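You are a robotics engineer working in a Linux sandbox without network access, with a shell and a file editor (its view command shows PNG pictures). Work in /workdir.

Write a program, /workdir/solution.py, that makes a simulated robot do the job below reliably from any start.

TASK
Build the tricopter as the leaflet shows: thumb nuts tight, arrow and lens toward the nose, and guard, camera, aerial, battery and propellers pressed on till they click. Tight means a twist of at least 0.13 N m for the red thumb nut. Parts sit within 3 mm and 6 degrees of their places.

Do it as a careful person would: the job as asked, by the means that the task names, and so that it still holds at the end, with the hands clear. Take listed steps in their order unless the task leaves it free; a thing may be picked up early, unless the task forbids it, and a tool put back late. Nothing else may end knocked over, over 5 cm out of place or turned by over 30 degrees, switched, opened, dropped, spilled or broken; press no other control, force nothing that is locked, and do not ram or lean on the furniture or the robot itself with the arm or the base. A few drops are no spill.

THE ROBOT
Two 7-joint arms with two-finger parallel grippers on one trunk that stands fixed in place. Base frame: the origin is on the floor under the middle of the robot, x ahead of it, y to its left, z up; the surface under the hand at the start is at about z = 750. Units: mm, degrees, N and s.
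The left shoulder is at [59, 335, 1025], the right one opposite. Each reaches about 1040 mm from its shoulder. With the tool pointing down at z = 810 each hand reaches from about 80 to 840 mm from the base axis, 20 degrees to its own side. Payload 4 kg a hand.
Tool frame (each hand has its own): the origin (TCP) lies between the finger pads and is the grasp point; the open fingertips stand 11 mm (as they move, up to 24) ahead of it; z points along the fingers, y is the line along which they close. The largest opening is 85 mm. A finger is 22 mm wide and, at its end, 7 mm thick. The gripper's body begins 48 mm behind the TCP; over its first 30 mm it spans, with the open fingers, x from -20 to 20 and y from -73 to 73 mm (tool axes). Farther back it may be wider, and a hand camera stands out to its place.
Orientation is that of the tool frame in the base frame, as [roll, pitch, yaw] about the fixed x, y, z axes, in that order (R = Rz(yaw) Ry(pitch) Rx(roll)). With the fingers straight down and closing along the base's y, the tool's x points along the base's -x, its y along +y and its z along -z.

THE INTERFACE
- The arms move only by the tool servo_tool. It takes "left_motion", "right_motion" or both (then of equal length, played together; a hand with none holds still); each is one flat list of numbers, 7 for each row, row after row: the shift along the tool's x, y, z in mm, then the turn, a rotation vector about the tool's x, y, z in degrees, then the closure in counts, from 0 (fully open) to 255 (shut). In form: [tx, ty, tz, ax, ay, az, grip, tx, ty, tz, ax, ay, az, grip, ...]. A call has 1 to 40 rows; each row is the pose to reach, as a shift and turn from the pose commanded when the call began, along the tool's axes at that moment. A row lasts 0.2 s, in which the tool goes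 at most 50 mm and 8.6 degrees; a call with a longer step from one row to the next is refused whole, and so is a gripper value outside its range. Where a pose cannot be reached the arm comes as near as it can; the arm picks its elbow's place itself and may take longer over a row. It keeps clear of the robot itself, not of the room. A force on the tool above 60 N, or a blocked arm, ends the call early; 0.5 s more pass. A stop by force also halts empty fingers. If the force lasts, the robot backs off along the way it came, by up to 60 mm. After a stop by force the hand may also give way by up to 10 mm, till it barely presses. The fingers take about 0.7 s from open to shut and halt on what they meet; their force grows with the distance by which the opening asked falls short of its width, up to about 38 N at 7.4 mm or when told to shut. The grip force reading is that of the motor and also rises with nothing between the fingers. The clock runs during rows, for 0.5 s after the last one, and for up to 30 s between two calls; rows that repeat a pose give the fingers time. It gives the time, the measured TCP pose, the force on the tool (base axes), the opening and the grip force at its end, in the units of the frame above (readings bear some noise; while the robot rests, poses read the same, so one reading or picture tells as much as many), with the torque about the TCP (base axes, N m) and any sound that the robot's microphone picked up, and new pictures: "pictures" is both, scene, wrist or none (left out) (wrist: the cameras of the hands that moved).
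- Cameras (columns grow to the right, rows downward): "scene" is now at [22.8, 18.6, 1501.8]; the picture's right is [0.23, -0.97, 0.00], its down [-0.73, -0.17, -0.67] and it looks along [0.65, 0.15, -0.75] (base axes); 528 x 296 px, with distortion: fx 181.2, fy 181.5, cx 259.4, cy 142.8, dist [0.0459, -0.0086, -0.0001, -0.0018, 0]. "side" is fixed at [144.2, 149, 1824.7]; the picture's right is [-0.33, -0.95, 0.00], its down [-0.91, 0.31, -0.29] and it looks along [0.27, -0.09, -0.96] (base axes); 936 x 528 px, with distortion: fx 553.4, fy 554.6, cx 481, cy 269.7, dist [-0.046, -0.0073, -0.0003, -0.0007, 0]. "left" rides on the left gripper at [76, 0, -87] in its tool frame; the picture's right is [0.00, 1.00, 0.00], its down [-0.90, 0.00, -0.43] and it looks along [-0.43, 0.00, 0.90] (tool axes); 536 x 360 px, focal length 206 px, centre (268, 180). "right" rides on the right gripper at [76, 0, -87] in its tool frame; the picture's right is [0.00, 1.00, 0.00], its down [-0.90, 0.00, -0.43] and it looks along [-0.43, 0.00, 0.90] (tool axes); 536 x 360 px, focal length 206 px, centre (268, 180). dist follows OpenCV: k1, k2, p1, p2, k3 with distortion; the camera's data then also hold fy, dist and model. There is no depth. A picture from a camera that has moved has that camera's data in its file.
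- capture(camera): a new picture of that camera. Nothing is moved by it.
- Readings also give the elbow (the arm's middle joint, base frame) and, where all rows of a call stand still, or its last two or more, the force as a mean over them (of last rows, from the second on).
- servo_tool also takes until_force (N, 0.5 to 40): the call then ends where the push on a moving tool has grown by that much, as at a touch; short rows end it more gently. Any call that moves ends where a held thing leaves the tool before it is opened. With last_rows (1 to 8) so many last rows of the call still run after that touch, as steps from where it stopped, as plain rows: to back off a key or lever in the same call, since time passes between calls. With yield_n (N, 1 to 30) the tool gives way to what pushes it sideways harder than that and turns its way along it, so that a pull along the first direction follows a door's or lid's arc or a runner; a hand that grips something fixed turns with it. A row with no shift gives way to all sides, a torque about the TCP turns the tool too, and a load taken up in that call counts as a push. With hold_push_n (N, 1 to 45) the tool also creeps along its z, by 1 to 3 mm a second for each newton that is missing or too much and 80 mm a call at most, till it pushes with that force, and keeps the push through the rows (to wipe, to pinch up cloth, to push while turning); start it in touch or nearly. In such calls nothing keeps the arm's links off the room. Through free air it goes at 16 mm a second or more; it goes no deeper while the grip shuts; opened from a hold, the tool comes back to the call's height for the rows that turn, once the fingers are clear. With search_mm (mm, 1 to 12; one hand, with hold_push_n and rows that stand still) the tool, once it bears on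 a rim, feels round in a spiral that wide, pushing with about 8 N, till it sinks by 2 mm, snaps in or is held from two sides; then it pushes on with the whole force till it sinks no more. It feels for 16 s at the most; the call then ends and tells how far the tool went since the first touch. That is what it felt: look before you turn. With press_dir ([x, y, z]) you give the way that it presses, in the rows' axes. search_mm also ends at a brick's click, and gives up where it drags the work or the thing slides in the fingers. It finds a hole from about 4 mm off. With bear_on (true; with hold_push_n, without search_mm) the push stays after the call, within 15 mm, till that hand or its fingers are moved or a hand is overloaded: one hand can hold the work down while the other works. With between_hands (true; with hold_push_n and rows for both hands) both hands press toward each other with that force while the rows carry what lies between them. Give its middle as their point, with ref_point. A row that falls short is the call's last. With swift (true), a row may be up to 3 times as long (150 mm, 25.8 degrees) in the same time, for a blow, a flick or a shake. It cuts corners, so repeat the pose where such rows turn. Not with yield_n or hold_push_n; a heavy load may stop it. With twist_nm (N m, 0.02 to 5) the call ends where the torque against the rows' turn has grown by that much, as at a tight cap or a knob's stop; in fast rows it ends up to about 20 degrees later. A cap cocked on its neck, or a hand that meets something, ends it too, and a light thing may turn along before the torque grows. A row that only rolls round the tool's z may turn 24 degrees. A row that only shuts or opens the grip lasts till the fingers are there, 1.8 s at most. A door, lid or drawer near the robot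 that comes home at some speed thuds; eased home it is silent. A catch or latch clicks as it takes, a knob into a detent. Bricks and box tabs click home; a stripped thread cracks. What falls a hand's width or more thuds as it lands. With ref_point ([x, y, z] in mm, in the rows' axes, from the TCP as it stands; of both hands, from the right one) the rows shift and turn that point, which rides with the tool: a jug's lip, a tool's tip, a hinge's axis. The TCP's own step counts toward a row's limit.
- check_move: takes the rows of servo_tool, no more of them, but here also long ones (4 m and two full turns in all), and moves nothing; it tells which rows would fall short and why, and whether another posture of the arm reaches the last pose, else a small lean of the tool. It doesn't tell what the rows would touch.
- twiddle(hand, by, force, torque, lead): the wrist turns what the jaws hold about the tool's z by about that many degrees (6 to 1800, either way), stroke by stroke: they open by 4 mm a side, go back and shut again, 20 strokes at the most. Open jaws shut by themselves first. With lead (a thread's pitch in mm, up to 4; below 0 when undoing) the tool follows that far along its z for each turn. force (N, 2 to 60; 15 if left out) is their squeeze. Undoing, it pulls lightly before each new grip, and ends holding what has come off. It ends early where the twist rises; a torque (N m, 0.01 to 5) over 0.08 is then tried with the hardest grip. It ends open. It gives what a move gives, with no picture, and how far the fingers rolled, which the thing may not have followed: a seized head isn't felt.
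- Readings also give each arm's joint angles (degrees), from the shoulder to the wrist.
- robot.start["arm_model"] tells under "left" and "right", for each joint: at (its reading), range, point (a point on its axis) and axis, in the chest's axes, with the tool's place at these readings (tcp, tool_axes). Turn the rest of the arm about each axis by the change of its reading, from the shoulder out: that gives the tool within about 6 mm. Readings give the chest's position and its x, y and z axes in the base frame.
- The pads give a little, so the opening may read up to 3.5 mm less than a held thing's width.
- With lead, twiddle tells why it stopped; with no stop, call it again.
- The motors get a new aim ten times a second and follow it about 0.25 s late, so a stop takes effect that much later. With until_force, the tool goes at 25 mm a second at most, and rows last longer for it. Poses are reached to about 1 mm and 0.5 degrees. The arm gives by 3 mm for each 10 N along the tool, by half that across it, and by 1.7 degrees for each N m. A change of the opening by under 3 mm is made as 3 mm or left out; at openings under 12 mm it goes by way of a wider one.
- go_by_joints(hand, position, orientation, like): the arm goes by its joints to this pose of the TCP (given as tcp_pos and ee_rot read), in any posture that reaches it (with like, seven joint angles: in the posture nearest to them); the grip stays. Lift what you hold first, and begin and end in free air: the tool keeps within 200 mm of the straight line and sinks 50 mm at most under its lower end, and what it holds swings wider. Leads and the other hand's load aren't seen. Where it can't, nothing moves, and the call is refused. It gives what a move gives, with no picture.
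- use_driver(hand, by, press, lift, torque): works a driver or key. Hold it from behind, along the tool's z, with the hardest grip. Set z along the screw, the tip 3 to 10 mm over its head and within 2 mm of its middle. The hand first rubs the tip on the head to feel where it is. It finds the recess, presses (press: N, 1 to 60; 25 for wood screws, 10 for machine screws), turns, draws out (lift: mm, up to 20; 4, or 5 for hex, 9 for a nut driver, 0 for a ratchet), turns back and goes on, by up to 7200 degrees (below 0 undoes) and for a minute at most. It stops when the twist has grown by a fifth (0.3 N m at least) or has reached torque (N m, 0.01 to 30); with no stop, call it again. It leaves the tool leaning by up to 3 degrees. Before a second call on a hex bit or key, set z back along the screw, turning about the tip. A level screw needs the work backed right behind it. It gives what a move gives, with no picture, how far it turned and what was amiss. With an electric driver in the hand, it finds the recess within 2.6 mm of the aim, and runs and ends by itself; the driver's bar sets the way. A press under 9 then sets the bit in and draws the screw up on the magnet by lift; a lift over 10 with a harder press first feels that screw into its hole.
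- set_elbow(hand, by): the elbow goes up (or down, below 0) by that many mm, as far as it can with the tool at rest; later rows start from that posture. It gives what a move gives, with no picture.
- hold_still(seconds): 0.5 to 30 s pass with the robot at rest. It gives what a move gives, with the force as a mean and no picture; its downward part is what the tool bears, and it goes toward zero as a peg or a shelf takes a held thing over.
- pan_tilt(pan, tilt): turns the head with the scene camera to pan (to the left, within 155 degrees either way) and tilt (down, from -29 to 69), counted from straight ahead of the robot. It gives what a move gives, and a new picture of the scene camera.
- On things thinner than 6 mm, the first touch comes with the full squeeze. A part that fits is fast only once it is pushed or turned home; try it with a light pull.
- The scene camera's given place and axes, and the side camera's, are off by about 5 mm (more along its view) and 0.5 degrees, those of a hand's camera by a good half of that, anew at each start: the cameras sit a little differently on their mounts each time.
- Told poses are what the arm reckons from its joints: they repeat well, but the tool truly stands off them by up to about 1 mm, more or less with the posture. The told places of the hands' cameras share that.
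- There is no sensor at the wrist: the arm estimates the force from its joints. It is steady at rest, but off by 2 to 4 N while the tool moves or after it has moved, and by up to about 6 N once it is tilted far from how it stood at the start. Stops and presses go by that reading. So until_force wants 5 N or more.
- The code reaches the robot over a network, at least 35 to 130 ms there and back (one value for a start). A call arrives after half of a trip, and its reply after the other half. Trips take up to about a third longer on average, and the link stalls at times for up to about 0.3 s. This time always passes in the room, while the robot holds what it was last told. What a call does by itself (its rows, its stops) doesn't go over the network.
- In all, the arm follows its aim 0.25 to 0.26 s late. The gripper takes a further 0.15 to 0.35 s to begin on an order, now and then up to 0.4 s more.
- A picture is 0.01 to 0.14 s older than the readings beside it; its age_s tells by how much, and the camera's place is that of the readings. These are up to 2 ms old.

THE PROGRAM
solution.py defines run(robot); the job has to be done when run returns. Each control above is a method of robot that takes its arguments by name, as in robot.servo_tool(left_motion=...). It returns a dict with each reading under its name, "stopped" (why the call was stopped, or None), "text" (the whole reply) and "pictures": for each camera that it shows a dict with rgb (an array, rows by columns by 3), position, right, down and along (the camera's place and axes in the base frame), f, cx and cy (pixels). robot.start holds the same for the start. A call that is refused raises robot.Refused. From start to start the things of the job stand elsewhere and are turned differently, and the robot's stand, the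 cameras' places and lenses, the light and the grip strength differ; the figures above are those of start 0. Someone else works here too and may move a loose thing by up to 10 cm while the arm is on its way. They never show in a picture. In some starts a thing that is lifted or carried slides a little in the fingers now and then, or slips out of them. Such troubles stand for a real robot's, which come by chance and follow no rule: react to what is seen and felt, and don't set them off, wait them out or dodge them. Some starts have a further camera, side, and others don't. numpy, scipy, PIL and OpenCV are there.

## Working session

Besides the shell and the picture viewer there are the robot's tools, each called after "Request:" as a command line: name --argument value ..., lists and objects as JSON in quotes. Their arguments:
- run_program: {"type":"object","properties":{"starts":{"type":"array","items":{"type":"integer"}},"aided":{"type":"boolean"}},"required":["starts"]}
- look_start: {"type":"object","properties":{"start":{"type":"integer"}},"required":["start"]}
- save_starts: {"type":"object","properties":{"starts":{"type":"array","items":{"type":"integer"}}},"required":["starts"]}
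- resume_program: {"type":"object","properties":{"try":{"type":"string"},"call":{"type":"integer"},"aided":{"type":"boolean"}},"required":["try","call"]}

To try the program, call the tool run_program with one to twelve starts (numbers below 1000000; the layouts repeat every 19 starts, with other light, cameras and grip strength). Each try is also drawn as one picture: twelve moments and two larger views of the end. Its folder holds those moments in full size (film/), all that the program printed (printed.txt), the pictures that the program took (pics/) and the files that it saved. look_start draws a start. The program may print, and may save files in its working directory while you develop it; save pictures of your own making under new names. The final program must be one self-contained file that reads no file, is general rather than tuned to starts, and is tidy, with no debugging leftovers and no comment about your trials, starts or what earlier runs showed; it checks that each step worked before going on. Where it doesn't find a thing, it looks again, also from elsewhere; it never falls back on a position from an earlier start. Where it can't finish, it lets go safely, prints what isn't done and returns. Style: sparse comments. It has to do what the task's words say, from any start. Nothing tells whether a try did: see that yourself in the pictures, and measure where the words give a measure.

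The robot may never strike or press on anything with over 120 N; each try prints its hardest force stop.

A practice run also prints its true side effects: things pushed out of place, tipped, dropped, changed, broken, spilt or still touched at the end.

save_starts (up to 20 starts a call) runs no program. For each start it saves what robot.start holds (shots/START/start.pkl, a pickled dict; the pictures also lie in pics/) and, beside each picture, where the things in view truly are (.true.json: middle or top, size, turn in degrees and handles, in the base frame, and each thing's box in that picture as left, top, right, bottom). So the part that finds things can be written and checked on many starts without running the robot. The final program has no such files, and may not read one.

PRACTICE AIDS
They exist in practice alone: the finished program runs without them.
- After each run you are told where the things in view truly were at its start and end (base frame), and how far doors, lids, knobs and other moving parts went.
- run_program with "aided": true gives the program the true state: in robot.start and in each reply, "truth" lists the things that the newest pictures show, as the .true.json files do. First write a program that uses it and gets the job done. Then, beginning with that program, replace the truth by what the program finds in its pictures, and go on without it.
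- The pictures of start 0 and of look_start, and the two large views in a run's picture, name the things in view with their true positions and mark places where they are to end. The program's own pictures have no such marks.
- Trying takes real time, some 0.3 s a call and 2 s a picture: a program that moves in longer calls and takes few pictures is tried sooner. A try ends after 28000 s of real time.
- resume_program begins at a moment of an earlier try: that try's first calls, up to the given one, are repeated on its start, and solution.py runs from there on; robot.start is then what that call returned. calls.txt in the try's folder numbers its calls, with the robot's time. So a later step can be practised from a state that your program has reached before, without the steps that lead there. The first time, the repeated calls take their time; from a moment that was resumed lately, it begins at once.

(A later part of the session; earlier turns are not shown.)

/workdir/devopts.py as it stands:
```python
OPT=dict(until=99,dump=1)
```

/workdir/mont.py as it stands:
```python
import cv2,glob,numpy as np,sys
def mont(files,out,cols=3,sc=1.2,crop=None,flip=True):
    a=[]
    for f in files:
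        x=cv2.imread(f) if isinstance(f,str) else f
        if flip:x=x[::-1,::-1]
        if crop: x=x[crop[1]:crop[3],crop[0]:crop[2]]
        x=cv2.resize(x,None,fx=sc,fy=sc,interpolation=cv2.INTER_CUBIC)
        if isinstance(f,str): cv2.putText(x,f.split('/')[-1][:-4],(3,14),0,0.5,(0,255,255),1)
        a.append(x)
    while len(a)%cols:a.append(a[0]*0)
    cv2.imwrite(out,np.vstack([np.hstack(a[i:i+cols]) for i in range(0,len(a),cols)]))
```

```bash
cd /workdir; grep -v 'CHECKP\|^ \|Trace' runs/010_start2/log.txt | cut -c1-260 | tail -n +11 | grep -v ' down:\| off '
```

```text
[18 72s] fetch motor arm left cost 1.6 tip [75.  0.  2.] at [611.65 175.93 750.39]
[19 106s] relocate motor arm [0.81] moved [-0.4   0.01 -0.03] -0.1 z 750.36
[22 111s]  shut: op 16.0 of 16 err [-0.35 -0.27  0.32] f [-0.6 -1.3  1.7] 39.9
[22 111s]  hold 0.89 1.0 186 [-0.15  0.24 -0.05  0.04 -0.09 -0.06] op 16.0
[23 115s]  hold 0.83 1.0 186 [-0.02  0.05  0.08 -0.01 -0.06 -0.  ] op 16.0
[23 115s]  frame 0.8 119 [ 0.2   0.19  0.21 -0.04  0.01 -0.02] [0.09 0.12 0.26 0.15]
[25 121s]  insert tail motor arm err [-0.58  0.58 -0.32] [-0.7 -1.   3.6] None 
[27 125s]  seated 0.8 1.0 [ 0.03  0.49  1.1  -0.22 -0.68 -0.  ] [0.3  0.2  1.35]
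[27 125s] fetch motor arm right cost 1.6 tip [66.  0.  3.] at [349.93 217.16 749.98]
[29 135s] relocate motor arm [0.71] moved [ 0.58  0.15 -0.19] 0.1 z 749.79
[32 140s]  shut: op 16.0 of 16 err [-0.28  0.25 -0.23] f [-0.9 -0.6  0.6] 39.9
[32 140s]  hold 0.78 1.0 173 [-0.27  0.17 -0.1   0.01 -0.15 -0.12] op 16.0
[33 145s]  hold 0.81 0.79 173 [-0.04  0.06  0.05 -0.01 -0.4   0.15] op 16.0
[33 145s]  frame 0.85 291 [ 0.09  0.62 -0.05  0.08  0.02 -0.03] [0.14 0.08 0.23 0.09]
[34 146s]  hold 0.8 0.78 173 [-0.04  0.04  0.02  0.01 -0.03  0.05] op 16.0
[34 146s]  frame 0.84 291 [ 0.15  0.13 -0.1   0.08 -0.01 -0.06] [0.13 0.08 0.22 0.09]
[36 152s]  insert right motor arm err [-0.05 -0.14  0.29] [-1.2 -0.5  3. ] None 
[38 156s]  seated 0.69 0.33 [ 0.26  0.06  0.79  0.29 -0.01 -0.14] [0.24 0.52 1.61]
[38 156s] fetch motor arm left cost 2.0 tip [66.  0.  3.] at [466.65 376.27 750.  ]
[41 169s] relocate motor arm [0.52, 0.52, 0.44] moved [ 0.93 -0.24  0.04] -0.1 z 750.05
[44 176s]  shut: op 16.0 of 16 err [ 1.17 -0.12  0.72] f [ 0.2 -0.6  0.8] 40.0
[44 176s]  hold 0.84 0.51 174 [-0.28  0.37 -0.09  0.08 -0.15 -0.58] op 16.0
[46 184s]  hold 0.81 1.0 175 [ 0.23  0.28 -0.13  0.06 -0.12  0.02] op 16.0
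[46 184s]  frame 0.96 267 [-0.03  0.13  0.26  0.01 -0.05 -0.  ] [0.11 0.08 0.21 0.06]
[47 185s]  hold 0.82 1.0 175 [-0.02  0.12 -0.04  0.01  0.07  0.07] op 16.0
[47 185s]  frame 0.97 268 [-0.13 -0.06 -0.02  0.02 -0.06 -0.03] [0.11 0.08 0.22 0.06]
[49 191s]  insert left motor arm err [ 0.34 -0.1  -0.12] [-1.  -1.1  4.5] None 
[51 195s]  seated 0.71 1.0 [ 0.56 -0.22  0.54 -0.44  0.19  0.02] [0.2  0.45 1.47]
[51 195s] fetch clamp plate left cost 1.2 tip [0. 0. 5.] at [607.37 354.47 749.45]
[52 199s] relocate clamp plate [0.88, 0.89, 0.64] moved [-0.17  0.06  0.1 ] -0.1 z 749.56
[55 206s]  shut: op 34.8 of 35.2 err [-0.21  0.16  0.39] f [ 0.3 -1.4  0.3] 40.0
[55 206s]  hold 0.9 1.0 352 [ 0.02  0.2   0.01 -0.02 -0.03  0.08] op 34.8
[56 213s]  hold 0.81 1.0 352 [ 0.09  0.06 -0.14 -0.1  -0.06 -0.03] op 34.8
[56 213s]  frame 0.94 180 [ 0.33 -0.19 -0.23  0.02 -0.05  0.04] [0.13 0.12 0.35 0.1 ]
[58 218s]  insert clamp plate err [ 0.24 -0.39 -0.01] [-0.7 -1.7  3.7] None 
[60 222s]  seated 0.9 1.0 [ 0.47 -0.2   0.13  0.01  0.16  0.07] [0.22 0.08 0.4 ]
[60 222s] fetch thumb nut left cost 1.6 tip [ 0.  0. 10.] at [681.11 258.63 749.82]
[61 226s] relocate thumb nut [0.94] moved [-0.02  0.49 -0.14] 1.0 z 749.68
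[64 231s]  shut: op 22.8 of 22.5 err [ 0.   -0.22 -0.62] f [-1.  -2.   0.2] 40.3
[64 231s]  hold 0.88 1.0 83 [-0.38  0.08  0.05  0.02  0.04  0.  ] op 22.8
[65 236s]  hold 0.95 0.99 85 [ 0.19  0.11  0.56  0.06  2.83 -0.  ] op 22.8
[65 236s]  frame 0.9 318 [ 0.61  0.29 -0.15  0.03  0.04  0.14] [0.12 0.21 0.26 0.13]
[66 238s]  hold 0.93 1.0 85 [ 0.14  0.06  0.33  0.03  1.51 -0.  ] op 22.8
[66 238s]  frame 0.87 332 [0.21 0.05 0.08 0.03 0.01 0.07] [0.11 0.21 0.26 0.12]
[69 243s]  insert right thumb nut err [-0.61 -0.34  4.25] [-1.5 -0.6  1.3] stopped in row 8 (left hand): the force on the tool changed by as much as was asked; the commanded pose now lies on the row's line, as far along as the tool got 
[70 304s]  twiddle err [-0.81  0.56  2.85] [-0.2 -0.9  1.1] None 33.6 fingers rolled: 850.0 | strokes: 6
[71 376s]  twiddle err [-1.41  0.86  0.75] [-0.6 -0.5  0. ] None 34.4 fingers rolled: 900.0 | strokes: 6
[72 427s]  twiddle err [-1.41  1.06  0.25] [-1.2 -0.8 -0.8] the twist at the wrist rose to the torque asked for 34.4 fingers rolled: 425.0 | strokes: 5
[74 431s]  seated 0.79 1.0 [-0.91 -0.32  1.08  1.31 -0.59 -0.03] [0.43 0.64 1.25]
[74 431s] fetch thumb nut left cost 1.6 tip [ 0.  0. 10.] at [693.75 355.82 749.92]
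[75 435s] relocate thumb nut [0.93] moved [-0.04  0.47 -0.17] 1.0 z 749.75
[78 440s]  shut: op 22.8 of 22.5 err [0.19 0.31 0.82] f [-0.8 -1.2  1.2] 39.6
[78 440s]  hold 0.89 1.0 83 [-0.33 -0.16  0.05 -0.03  0.03 -0.  ] op 22.8
[79 445s]  hold 0.84 1.0 84 [-0.17 -0.08  0.24 -0.05  1.06  0.  ] op 22.8
[79 445s]  frame 0.88 731 [-1.11 -0.26  0.25 -0.11  0.11 -0.29] [0.06 0.07 0.18 0.06]
[80 447s]  hold 0.87 1.0 86 [-0.19 -0.06  0.35 -0.02  0.67  0.  ] op 22.8
[80 447s]  frame 0.86 724 [-0.12 -0.28 -0.08 -0.04  0.14 -0.05] [0.06 0.07 0.18 0.06]
[83 452s]  insert left thumb nut err [-0.02  0.54  4.37] [-1.5 -2.3  1.3] stopped in row 9 (left hand): the force on the tool changed by as much as was asked; the commanded pose now lies on the row's line, as far along as the tool got 
[84 514s]  twiddle err [-0.22  1.34  2.87] [-0.2 -1.9  0.6] None 34.4 fingers rolled: 850.0 | strokes: 6
[85 586s]  twiddle err [0.58 1.64 1.57] [-0.7 -1.3 -0.7] None 34.4 fingers rolled: 900.0 | strokes: 6
[86 626s]  twiddle err [0.28 1.84 4.47] [-0.9 -1.8 -0.3] the grip shut on nothing 0.0 fingers rolled: 192.0 | strokes: 3
[88 630s]  seated 0.81 1.0 [ 0.49 -0.01  0.75  0.45  0.23 -0.09] [0.47 0.65 1.32]
[88 630s] fetch thumb nut left cost 3.2 tip [ 0.  0. 10.] at [417.63 318.14 749.91]
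[89 634s] relocate thumb nut [0.91] moved [ 0.13  0.22 -0.09] 1.8 z 749.82
[92 638s]  shut: op 22.4 of 22.5 err [-0.73  0.66  0.15] f [-1.  -2.   0.2] 39.8
[92 638s]  hold 0.85 1.0 80 [-0.19 -0.26  0.01 -0.05  0.01  0.  ] op 22.4
[93 643s]  hold 0.85 1.0 82 [ 0.01 -0.2   0.16 -0.1   1.16  0.  ] op 22.4
[93 643s]  frame 0.86 400 [ 0.39  0.15 -0.06 -0.03  0.05 -0.13] [0.08 0.1  0.23 0.1 ]
[94 645s]  hold 0.86 1.0 80 [-0.15 -0.21  0.28 -0.13  1.13  0.  ] op 22.4
[94 645s]  frame 0.87 401 [ 0.11  0.24  0.02 -0.02  0.03 -0.  ] [0.08 0.1  0.23 0.09]
[97 650s]  insert tail thumb nut err [-0.57 -0.45  4.72] [-1.6 -2.   0.7] stopped in row 9 (left hand): the force on the tool changed by as much as was asked; the commanded pose now lies on the row's line, as far along as the tool got 
[98 713s]  twiddle err [-0.97 -0.95  3.12] [-1.4 -1.1  0.2] None 34.4 fingers rolled: 920.0 | strokes: 6
[99 799s]  twiddle err [-0.37 -1.55  6.12] [-0.3 -0.5 -0.3] the grip shut on nothing 0.0 fingers rolled: 733.0 | strokes: 6
[101 802s]  seated 0.87 1.0 [-0.22 -0.14  0.86  0.64  0.62 -0.01] [0.35 0.67 1.21]
[101 802s] fetch sleeve left cost 0.9 tip [0. 0. 2.] at [456.38   7.93 749.99]
[102 807s] relocate sleeve [0.76] moved [ 0.28 -0.4  -0.03] 0.6 z 749.96
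[105 813s]  shut: op 11.6 of 12 err [ 0.22 -0.02  0.24] f [-0.7 -1.6  1.2] 15.4
[105 813s]  hold 0.9 1.0 38 [-0.41 -0.04 -0.01 -0.01 -0.01 -0.  ] op 11.6
[106 818s]  hold 0.91 1.0 38 [-0.2  -0.06  0.04 -0.04 -0.53 -0.  ] op 11.6
[106 818s]  frame 0.93 157 [-0.13 -0.31 -0.2   0.04  0.01  0.43] [0.24 0.24 0.31 0.18]
[108 825s]  insert sleeve 4 err [-0.08  0.06 -0.03] [-2.6 -1.2  4. ] None 
[110 829s]  seated 0.84 1.0 [ 0.01 -0.2   0.53 -0.2   0.31  0.03] [0.73 0.48 1.76]
[110 829s] fetch sleeve left cost 0.9 tip [0. 0. 2.] at [602.25 267.33 750.2 ]
[111 833s] relocate sleeve [0.96] moved [ 0.15  0.29 -0.06] -0.3 z 750.14
[114 838s]  shut: op 11.6 of 12 err [-0.01  0.11 -0.24] f [-0.7 -1.1  0.3] 12.1
[114 838s]  hold 0.88 1.0 38 [ 0.19  0.04  0.01  0.01 -0.    0.  ] op 11.6
[115 842s]  hold 0.96 0.99 38 [-0.17 -0.07  0.17 -0.04 -0.21 -0.  ] op 11.6
[115 842s]  frame 0.91 245 [-0.03 -0.04  0.08 -0.02 -0.03  0.08] [0.2  0.15 0.26 0.13]
[117 849s]  insert sleeve 3 err [-0.2   0.19  0.46] [ 0.2 -1.5  3.4] None 
[119 852s]  seated 0.84 1.0 [-0.01 -0.13  0.84  0.15  0.06  0.01] [0.73 0.49 1.73]
[119 852s] fetch sleeve right cost 1.6 tip [-3.  0.  2.] at [ 718.55 -194.6   749.98]
[121 862s] relocate sleeve [0.9] moved [ 0.2  -0.86 -0.02] -0.3 z 749.96
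[124 867s]  shut: op 11.6 of 12 err [-0.94 -0.1   0.44] f [-1.2  0.7  0.5] 12.7
[124 867s]  hold 0.84 1.0 36 [-0.25  0.01  0.01 -0.    0.   -0.  ] op 11.6
[125 872s]  hold 0.73 1.0 36 [-0.   -0.01  0.05 -0.    0.08 -0.  ] op 11.6
[125 872s]  frame 0.88 274 [-0.16 -0.46  0.11 -0.02  0.01  0.3 ] [0.16 0.14 0.3  0.12]
[126 874s]  hold 0.82 1.0 36 [ 0.24 -0.01  0.12  0.    0.43 -0.  ] op 11.6
[126 874s]  frame 0.85 276 [ 0.09 -0.32  0.05 -0.02  0.01  0.09] [0.16 0.16 0.31 0.13]
[128 878s]  insert sleeve 2 err [ 0.2  -0.4  21.05] [-0.5  0.3  1.3] stopped in row 9 (right hand): the force on the tool changed by as much as was asked; the commanded pose now lies on the row's line, as far along as the tool got 
[129 893s]  search err [ 1.7   0.6  -1.45] [-1.6 -0.1  0.8] stopped in row 8 (right hand): it sank and bears again, or is held from two sides; the commanded pose is now the measured one the right tool went since the first touch: [1.5, 0.6, -1.9]
[131 896s]  seated 0.85 1.0 [ 0.33  0.35 -0.67 -0.17  0.37 -0.01] [0.85 0.41 1.74]
[131 896s] fetch sleeve right cost 2.0 tip [-3.  0.  2.] at [ 710.93 -123.41  749.94]
[132 901s] relocate sleeve [0.73] moved [ 0.31 -1.05  0.03] 0.0 z 749.97
[135 906s]  shut: op 12.0 of 12 err [ 0.35 -0.33 -0.07] f [-1.2  0.   1.4] 13.1
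[135 906s]  hold 0.88 1.0 41 [-0.96 -0.04 -0.02 -0.01  0.01  0.  ] op 12.0
[136 912s]  hold 0.85 1.0 40 [ 0.01 -0.03  0.17 -0.02  0.95  0.  ] op 12.0
[136 912s]  frame 0.78 272 [ 0.21  0.42  0.18  0.01  0.03 -0.17] [0.18 0.2  0.33 0.16]
[137 914s]  hold 0.88 1.0 41 [ 0.11 -0.02  0.15 -0.02  1.58  0.  ] op 12.0
[137 914s]  frame 0.8 270 [ 0.32  0.    0.05  0.01  0.03 -0.02] [0.19 0.2  0.33 0.15]
[140 920s]  insert sleeve 1 err [-0.08 -0.38 20.9 ] [-2.1 -1.2  1.2] stopped in row 9 (right hand): the force on the tool changed by as much as was asked; the commanded pose now lies on the row's line, as far along as the tool got 
[141 924s]  search err [-0.78 -1.48 -0.5 ] [-0.5  0.3  2.1] stopped in row 8 (right hand): it sank and bears again, or is held from two sides; the commanded pose is now the measured one the right tool went since the first touch: [-0.9, -1.5, -21.3]
[143 927s]  seated 0.81 1.0 [ 0.15 -0.85  1.13 -0.43  0.18  0.02] [0.81 0.35 1.65]
[143 927s] fetch board right cost 2.2 tip [3. 0. 0.] at [651.05 -84.34 760.02]
[144 931s] relocate board [0.85] moved [ 0.54 -0.47  0.13] 0.2 z 760.15
[147 936s]  shut: op 42.0 of 42 err [-0.78  0.38  0.28] f [-1.4  0.5  1. ] 39.3
[147 936s]  hold 0.83 1.0 222 [-0.32 -0.01 -0.03 -0.01  0.03  0.08] op 42.0
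[148 940s]  hold 0.84 1.0 223 [ 0.03  0.03 -0.01 -0.07  1.29  0.1 ] op 42.0
[148 940s]  frame 0.75 236 [ 0.21 -0.68  0.03 -0.    0.03 -0.11] [0.2  0.15 0.29 0.15]
[149 942s]  hold 0.86 0.99 222 [ 0.07  0.01 -0.12 -0.04  0.32  0.04] op 42.0
[149 942s]  frame 0.77 251 [-0.02 -0.25 -0.09 -0.    0.    0.07] [0.2  0.15 0.29 0.15]
[151 947s]  insert board err [ 0.2  -0.34  1.33] [-2.5 -0.6  5. ] None 
[153 951s]  seated 0.87 0.97 [ 0.34 -0.08  2.34 -0.34  0.45  0.48] [0.27 0.12 0.8 ]
[153 951s] fetch guard right cost 3.1 tip [0.  0.  6.5] at [ 648.68 -206.21  749.88]
[154 955s] relocate guard [0.77] moved [ 1.27 -1.22 -0.24] 0.2 z 749.64
[157 960s]  shut: op 44.8 of 45.1 err [ 0.27 -0.21 -0.12] f [-0.2  1.   1.1] 39.7
[157 960s]  hold 0.71 1.0 133 [-0.17  0.05  0.08  0.    0.08  0.01] op 44.8
[158 966s]  hold 0.76 1.0 133 [-0.06 -0.01  0.15 -0.04  0.21 -0.01] op 44.8
[158 966s]  frame 0.71 193 [-0.43  0.    0.09  0.01  0.03 -0.03] [0.27 0.18 0.34 0.14]
[159 967s]  hold 0.77 1.0 133 [-0.01  0.02  0.18 -0.04  0.16  0.01] op 44.8
[159 967s]  frame 0.7 197 [-0.31 -0.02 -0.04  0.    0.02 -0.02] [0.25 0.19 0.33 0.14]
[161 972s]  insert guard err [-0.2   0.27  2.07] [-0.8 -0.8  4.8] None 
[162 981s]  search err [0.7  0.97 0.87] [-1.5 -1.5  0.2] stopped in row 8 (right hand): it sank and bears again, or is held from two sides; the commanded pose is now the measured one the right tool went since the first touch: [0.6, 0.6, -1.1] | heard: snap
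[164 984s]  seated 0.57 1.0 [ 0.72 -0.53  0.95  0.62  0.3  -0.57] [0.71 0.53 1.06]
[164 984s] fetch aerial left cost 4.6 tip [-3.  0. 22.] at [632.9  -30.04 756.5 ]
[166 996s] relocate aerial [0.8] moved [ 0.36 -0.24 -0.16] -0.4 z 756.34
[169 1001s]  shut: op 12.8 of 13.2 err [-0.23 -0.14 -0.49] f [-0.4 -0.6  0.8] 39.8
[169 1001s]  hold 0.81 0.83 50 [-0.07  0.15  0.04  0.01  0.01 -0.03] op 12.8
[171 1010s]  hold 0.73 0.5 49 [-0.41  0.17 -0.12  0.02 -0.35 -0.03] op 12.8
[172 1012s]  set down [ 0.47 -0.24  0.28  0.  ] None [-2.1 -0.5  0.9]
[174 1016s] relocate aerial [0.38, 0.37, 0.36] moved [ 0.83 -1.16 -0.01] 0.3 z 749.99
<run_path>.Lost: the aerial is not where it was
```

```bash
cd /workdir && for s in 17 7; do grep -v 'CHECKP\|^ \|Trace' runs/010_start$s/log.txt | cut -c1-260 | tail -n +11 | grep -v ' down:\| off \| hold'; done; python - <<'E'
import glob,cv2
from mont import mont
f=sorted(glob.glob('runs/010_start17/v*.jpg'))[-1:]+sorted(glob.glob('runs/010_start7/v*.jpg'))[-1:]+[x for x in sorted(glob.glob('runs/010_start7/v*seated.jpg'))][-1:]+sorted(glob.glob('runs/010_start2/v*.jpg'))[-3:]
mont([cv2.imread(x) for x in f],'/tmp/a.png',3,1,flip=False)
E
```

```text
[18 72s] fetch motor arm right cost 1.5 tip [66.  0.  3.] at [419.79 169.26 749.62]
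[21 115s] relocate motor arm [0.0, 0.0] moved [ 0.06  0.24 -0.  ] -0.4 z 749.62
<run_path>.Lost: the motor arm is not where it was

[18 72s] fetch motor arm left cost 1.5 tip [66.  0.  3.] at [584.17 159.55 749.66]
[19 108s] relocate motor arm [0.71] moved [ 0.28 -0.15  0.01] -0.1 z 749.67
[22 113s]  shut: op 16.0 of 16 err [ 0.06 -0.86  0.4 ] f [-1.   0.4 -0.6] 37.8
[23 116s]  frame 0.91 294 [ 0.19 -0.21 -0.03 -0.   -0.01  0.03] [0.11 0.09 0.2  0.08]
[24 118s]  frame 0.94 308 [-0.08 -0.21  0.13  0.04  0.01  0.03] [0.12 0.09 0.2  0.08]
[26 124s]  insert left motor arm err [ 0.22  0.27 -0.31] [-0.3 -1.4  2.1] None 
[28 127s]  seated 0.69 1.0 [-0.51  0.5   0.9  -1.77 -0.35 -0.42] [0.27 0.64 1.65]
[28 127s] fetch board left cost 1.3 tip [0. 0. 3.] at [567.85 -48.59 760.05]
[29 132s] relocate board [0.9] moved [-0.35 -0.5   0.1 ] 0.4 z 760.15
[32 138s]  shut: op 41.9 of 42 err [-0.38  0.49  0.22] f [-1.2 -0.1 -1. ] 38.0
[34 144s]  set down [0.53 0.19 0.13 0.  ] None [-0.5  0.  -0.9]
[36 147s] relocate board [0.82] moved [-0.12 -0.23  0.19] -0.5 z 750.19
[36 147s] fetch motor arm right cost 1.9 tip [66.  0.  3.] at [385.79 161.91 749.8 ]
[38 157s] relocate motor arm [0.52, 0.52, 0.21] moved [ 1.88 -0.47  0.11] -0.5 z 749.91
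[41 164s]  shut: op 16.0 of 16 err [ 0.31 -0.19  0.33] f [0.6 0.  1.7] 37.7
[43 172s]  frame 0.96 73 [-0.38  0.18 -0.15 -0.02  0.04 -0.02] [0.39 0.49 0.39 0.33]
[44 174s]  frame 0.94 85 [ 0.24 -0.13  0.09  0.03 -0.02  0.12] [0.33 0.44 0.37 0.28]
[46 178s]  insert right motor arm err [0.6  0.62 9.35] [-0.9 -0.2  1.6] stopped in row 14 (right hand): the force on the tool changed by as much as was asked; the commanded pose now lies on the row's line, as far along as the tool got 
[47 196s]  search err [0.8  0.22 4.75] [-3.2 -0.9  8.4] None the right tool went since the first touch: [0.2, -0.9, -4.0]
[49 200s]  seated 0.79 0.97 [ 0.37 -0.79  0.03 -4.73 -1.82  0.22] [0.23 0.37 0.57]
[49 200s] fetch aerial right cost 4.3 tip [ 3.  0. 22.] at [440.04  67.53 756.54]
[50 205s] relocate aerial [0.74] moved [-0.1  -0.86  0.03] 178.1 z 756.57
[53 210s]  shut: op 12.8 of 13.2 err [0.37 0.86 0.62] f [-0.9 -1.5  1.9] 38.1
[56 222s]  set down [ 0.84 -0.77  0.76  0.  ] None [ 0. -2.  4.]
[58 226s] relocate aerial [0.51, 0.52] moved [ 0.24 -1.38 -0.02] 0.0 z 749.98
[58 226s] fetch motor arm left cost 3.1 tip [63.  0.  5.] at [409.1  430.67 749.74]
[61 239s] relocate motor arm [0.37, 0.36] moved [ 1.62 -0.52  0.1 ] -0.0 z 749.84
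<run_path>.Lost: the motor arm is not where it was
```

View /tmp/a.png

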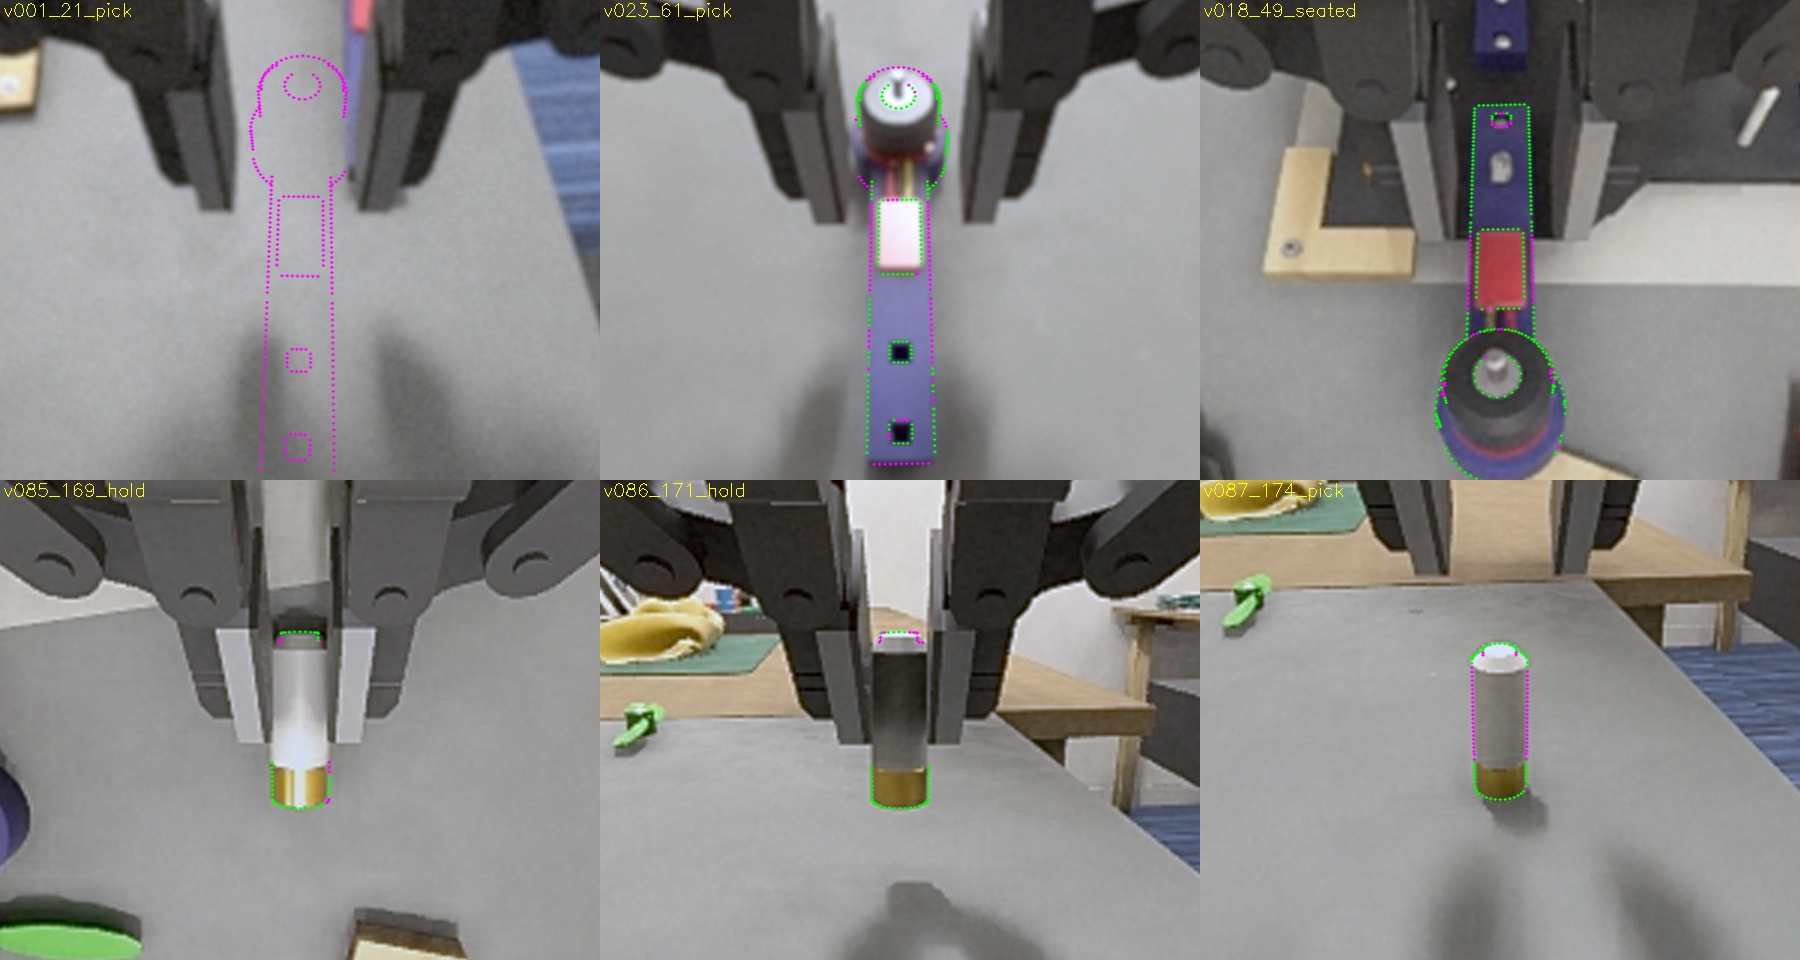

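```bash
cd /workdir && ls && wc -l src/*.py hooks.py && cat build.sh && cat src/a_geom.py src/b_shape.py
```

```text
ba0.py
ba1.py
build.sh
cal0.pkl
cal0_left.npy
cal1.pkl
dev.py
devopts.py
exp_survey.py
found.pkl
fr.py
fr2.py
gr.py
gr2.py
hooks.py
jaws.pkl
lib0.py
ls_truth.py
mont.py
mount0.pkl
pics
pm.py
runs
shots
solution.py
src
start0
sv.pkl
t1.py
t10.py
t11.py
t12.py
t2.py
t3.py
t4.py
t5.py
t6.py
t7.py
t8.py
t9.py
truth.txt
util.py
vm.py
   94 src/a_geom.py
  118 src/b_shape.py
  295 src/c_parts.py
  203 src/d_vision.py
  186 src/e_search.py
  127 src/f_hand.py
  218 src/g_plan.py
  112 src/h_bench.py
  241 src/i_job.py
   71 hooks.py
 1665 total
#!/bin/sh
cd /workdir
if [ "$1" = final ]; then cat src/[a-z]_*.py | grep -v '#DEV$' > solution.py; else cat src/[a-z]_*.py hooks.py > solution.py; fi
python -c "import ast;ast.parse(open('solution.py').read())" && wc -l solution.py
import collections
import functools
import itertools

import cv2
import numpy as np
from scipy.spatial import ConvexHull
from scipy.spatial.transform import Rotation

TABLE = 750.0
X, Y, Z = np.eye(3)


# ---------------------------------------------------------------- poses

def turn(vector):
    return Rotation.from_rotvec(np.asarray(vector, float), degrees=True).as_matrix()


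def turn_of(rotation):
    return Rotation.from_matrix(rotation[:3, :3]).as_rotvec(degrees=True)


def pose(position=(0, 0, 0), rotation=np.eye(3)):
    T = np.eye(4)
    T[:3, :3], T[:3, 3] = rotation, position
    return T


def flat(x, y, z, yaw=0.0):
    return pose((x, y, z), turn(Z * yaw))


def shifted(T, by):
    return pose(T[:3, 3] + by, T[:3, :3])


def inv(T):
    return pose(-T[:3, :3].T @ T[:3, 3], T[:3, :3].T)


def apply(T, points):
    return np.asarray(points, float) @ T[:3, :3].T + T[:3, 3]


def heading(vector):
    return np.degrees(np.arctan2(vector[1], vector[0]))


def yaw_of(T):
    return heading(T[:3, 0])


def lean_of(T):
    return np.degrees(np.arccos(np.clip(T[2, 2], -1, 1)))


def wrap(angle, period=360.0):
    return (angle + period / 2) % period - period / 2


def norm(v):
    return np.linalg.norm(v, axis=-1)


def unit(v):
    v = np.asarray(v, float)
    return v / np.maximum(norm(v), 1e-9)[..., None]


def ramp(value, low, high):
    return np.clip((value - low) / (high - low), 0, 1)


def rectangle(x0, x1, y0, y1):
    return np.array([(x0, y0), (x1, y0), (x1, y1), (x0, y1)], float)


def square(x, y, side):
    return rectangle(x - side / 2, x + side / 2, y - side / 2, y + side / 2)


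def circle(x, y, r, n=12):
    a = np.arange(n) * 2 * np.pi / n
    return np.c_[x + r * np.cos(a), y + r * np.sin(a)]


def lifted(outline, *heights):
    return np.vstack([np.c_[outline, np.full(len(outline), z)] for z in heights])


def hull_planes(corners):
    planes = ConvexHull(corners).equations
    return planes[np.unique(planes.round(3) + 0.0, axis=0, return_index=True)[1]]


# ---------------------------------------------------------------- shapes

HUES = {'red': (358, 14), 'orange': (20, 11), 'brass': (40, 14), 'yellow': (53, 12), 'lime': (106, 22),
        'green': (143, 22), 'blue': (220, 16), 'navy': (243, 24)}
INKS = list(HUES) + ['dark', 'light', 'any', 'table']


class Shape:
    """A part as convex solids, with sample points on its edges and its coloured faces."""

    def __init__(self, pitch=1.5):
        self.pitch, self.solids, self.rims, self.faces = pitch, [], [], []

    def count(self, length):
        return max(2, int(round(length / self.pitch)))

    def rim(self, points, along, face1, face2, out, ink, radius=0.0, crease=False):
        columns = [np.broadcast_to(c, points.shape) for c in (points, along, face1, face2, out)]
        self.rims.append(np.c_[np.hstack(columns), np.tile([INKS.index(ink), radius, crease], (len(points), 1))])

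    def line(self, a, b, face1, face2, out, ink, radius=0.0, crease=False, inset=0.6):
        a, b = np.asarray(a, float), np.asarray(b, float)
        along, n = unit(b - a), self.count(norm(b - a))
        inset = min(inset, norm(b - a) / 4)
        points = np.linspace(a + along * inset, b - along * inset, 2 * n + 1)[1::2]
        self.rim(points, along, face1, face2, out, ink, radius, crease)

    def face(self, outline, z, ink, holes=()):
        low, high = outline.min(0), outline.max(0)
        step = max(1.5, np.sqrt(np.prod(high - low) / 40))
        axes = [np.linspace(a, b, 2 * self.count((b - a) * self.pitch / step) + 1)[1::2] for a, b in zip(low, high)]
        depth = lambda poly, p: cv2.pointPolygonTest(np.float32(poly), p, True)
        points = [p for p in itertools.product(*axes)
                  if depth(outline, p) > 0.7 and all(depth(h, p) < -0.7 for h in holes)]
        if points:
            self.skin(lifted(np.array(points), z), Z, ink)

    def skin(self, points, normal, ink):
        self.faces.append(np.c_[points, np.broadcast_to(normal, points.shape), np.full(len(points), INKS.index(ink))])

    def sleeve(self, r, heights, ink):
        points = lifted(circle(0, 0, r), *heights)
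        self.skin(points, unit(points * [1, 1, 0]), ink)

    def wall(self, a, b, z0, z1, ink, crease=False):
        n = unit(np.cross(np.r_[b, 0] - np.r_[a, 0], Z))
        self.line([*a, z1], [*b, z1], Z, n, n + Z, ink, crease=crease)
        self.line([*a, z0], [*b, z0], -Z, n, n - Z, ink)
        return n

    def prism(self, outline, z0, z1, ink=None, crease=False, solid=True):
        if solid:
            self.solids.append(lifted(outline, z0, z1))
        if ink:
            normals = [self.wall(a, b, z0, z1, ink, crease) for a, b in zip(outline, np.roll(outline, -1, 0))]
            for p, n1, n2 in zip(outline, normals, np.roll(normals, 1, 0)):
                if z1 - z0 > 4:
                    self.line([*p, z0], [*p, z1], n1, n2, n1 + n2, ink)

    def mark(self, outline, z, ink):
        for a, b in zip(outline, np.roll(outline, -1, 0)):
            self.line([*a, z], [*b, z], Z, Z, unit(np.cross(np.r_[b - a, 0], Z)), ink)

    def ring(self, x, y, r, z, ink, facing=0, crease=False):
        points = lifted(circle(x, y, r, max(10, self.count(2 * np.pi * r))), z)
        radial = unit(points - [x, y, z])
        faces = (Z * facing, radial) if facing else (Z, Z)
        self.rim(points, np.cross(Z, radial), *faces, radial + Z * facing, ink, crease=crease)

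    def rod(self, x, y, r, z0, z1, ink=None, ends=(-1, 1), crease=False):
        self.solids.append(lifted(circle(x, y, r), z0, z1))
        if ink:
            for end in ends:
                self.ring(x, y, r, z1 if end > 0 else z0, ink, end, crease and end > 0)
            for side in (-r, r):
                self.line([x, y, z0], [x, y, z1], 0 * Z, 0 * Z, 0 * Z, ink, side)

    def add(self, other, T):
        R = T[:3, :3]
        self.solids += [apply(T, s) for s in other.solids]
        for e in other.rims:
            self.rims.append(np.c_[apply(T, e[:, :3]), (e[:, 3:15].reshape(-1, 4, 3) @ R.T).reshape(-1, 12), e[:, 15:]])
        self.faces += [np.c_[apply(T, s[:, :3]), s[:, 3:6] @ R.T, s[:, 6]] for s in other.faces]

    def done(self):
        self.edges = np.vstack(self.rims or [np.zeros((0, 18))])
        self.paint = np.vstack(self.faces or [np.zeros((0, 7))])
        self.corners = np.vstack(self.solids or [self.edges[:, :3]])
        self.centre = (self.corners.min(0) + self.corners.max(0)) / 2
        self.radius = norm(self.corners - self.centre).max()
        planes = [hull_planes(s) for s in self.solids]
        self.first = np.cumsum([0] + [len(p) for p in planes])[:-1]
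        self.planes = np.vstack(planes or [np.zeros((0, 4))])
        return self

    def hides(self, T, points, eye, margin):
        """Which points are hidden from the eye by this shape at T, grown by margin."""
        hidden = np.zeros(len(points), bool)
        back = inv(T)
        p, e = apply(back, points), apply(back, eye)
        ray = e - p
        share = np.clip(((self.centre - p) * ray).sum(1) / (ray * ray).sum(1), 0, 1)
        near = norm(p + ray * share[:, None] - self.centre) < self.radius + max(margin, 0)
        if near.any() and len(self.planes):
            height = p[near] @ self.planes[:, :3].T + self.planes[:, 3] - margin
            slope = ray[near] @ self.planes[:, :3].T
            t = -height / np.where(abs(slope) < 1e-9, 1e-9, slope)
            enter = np.maximum.reduceat(np.where(slope <= -1e-9, t, 0.0), self.first, axis=1)
            leave = np.minimum.reduceat(np.where(slope > -1e-9, t, 1.0), self.first, axis=1)
            hidden[near] = (np.maximum(enter, 0) < np.minimum(leave, 1)).any(1)
        return hidden

    def distance(self, T, points):
        """A lower bound of each point's distance from the shape at T."""
        height = apply(inv(T), points) @ self.planes[:, :3].T + self.planes[:, 3]
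        return np.maximum.reduceat(height, self.first, axis=1).min(1)
```

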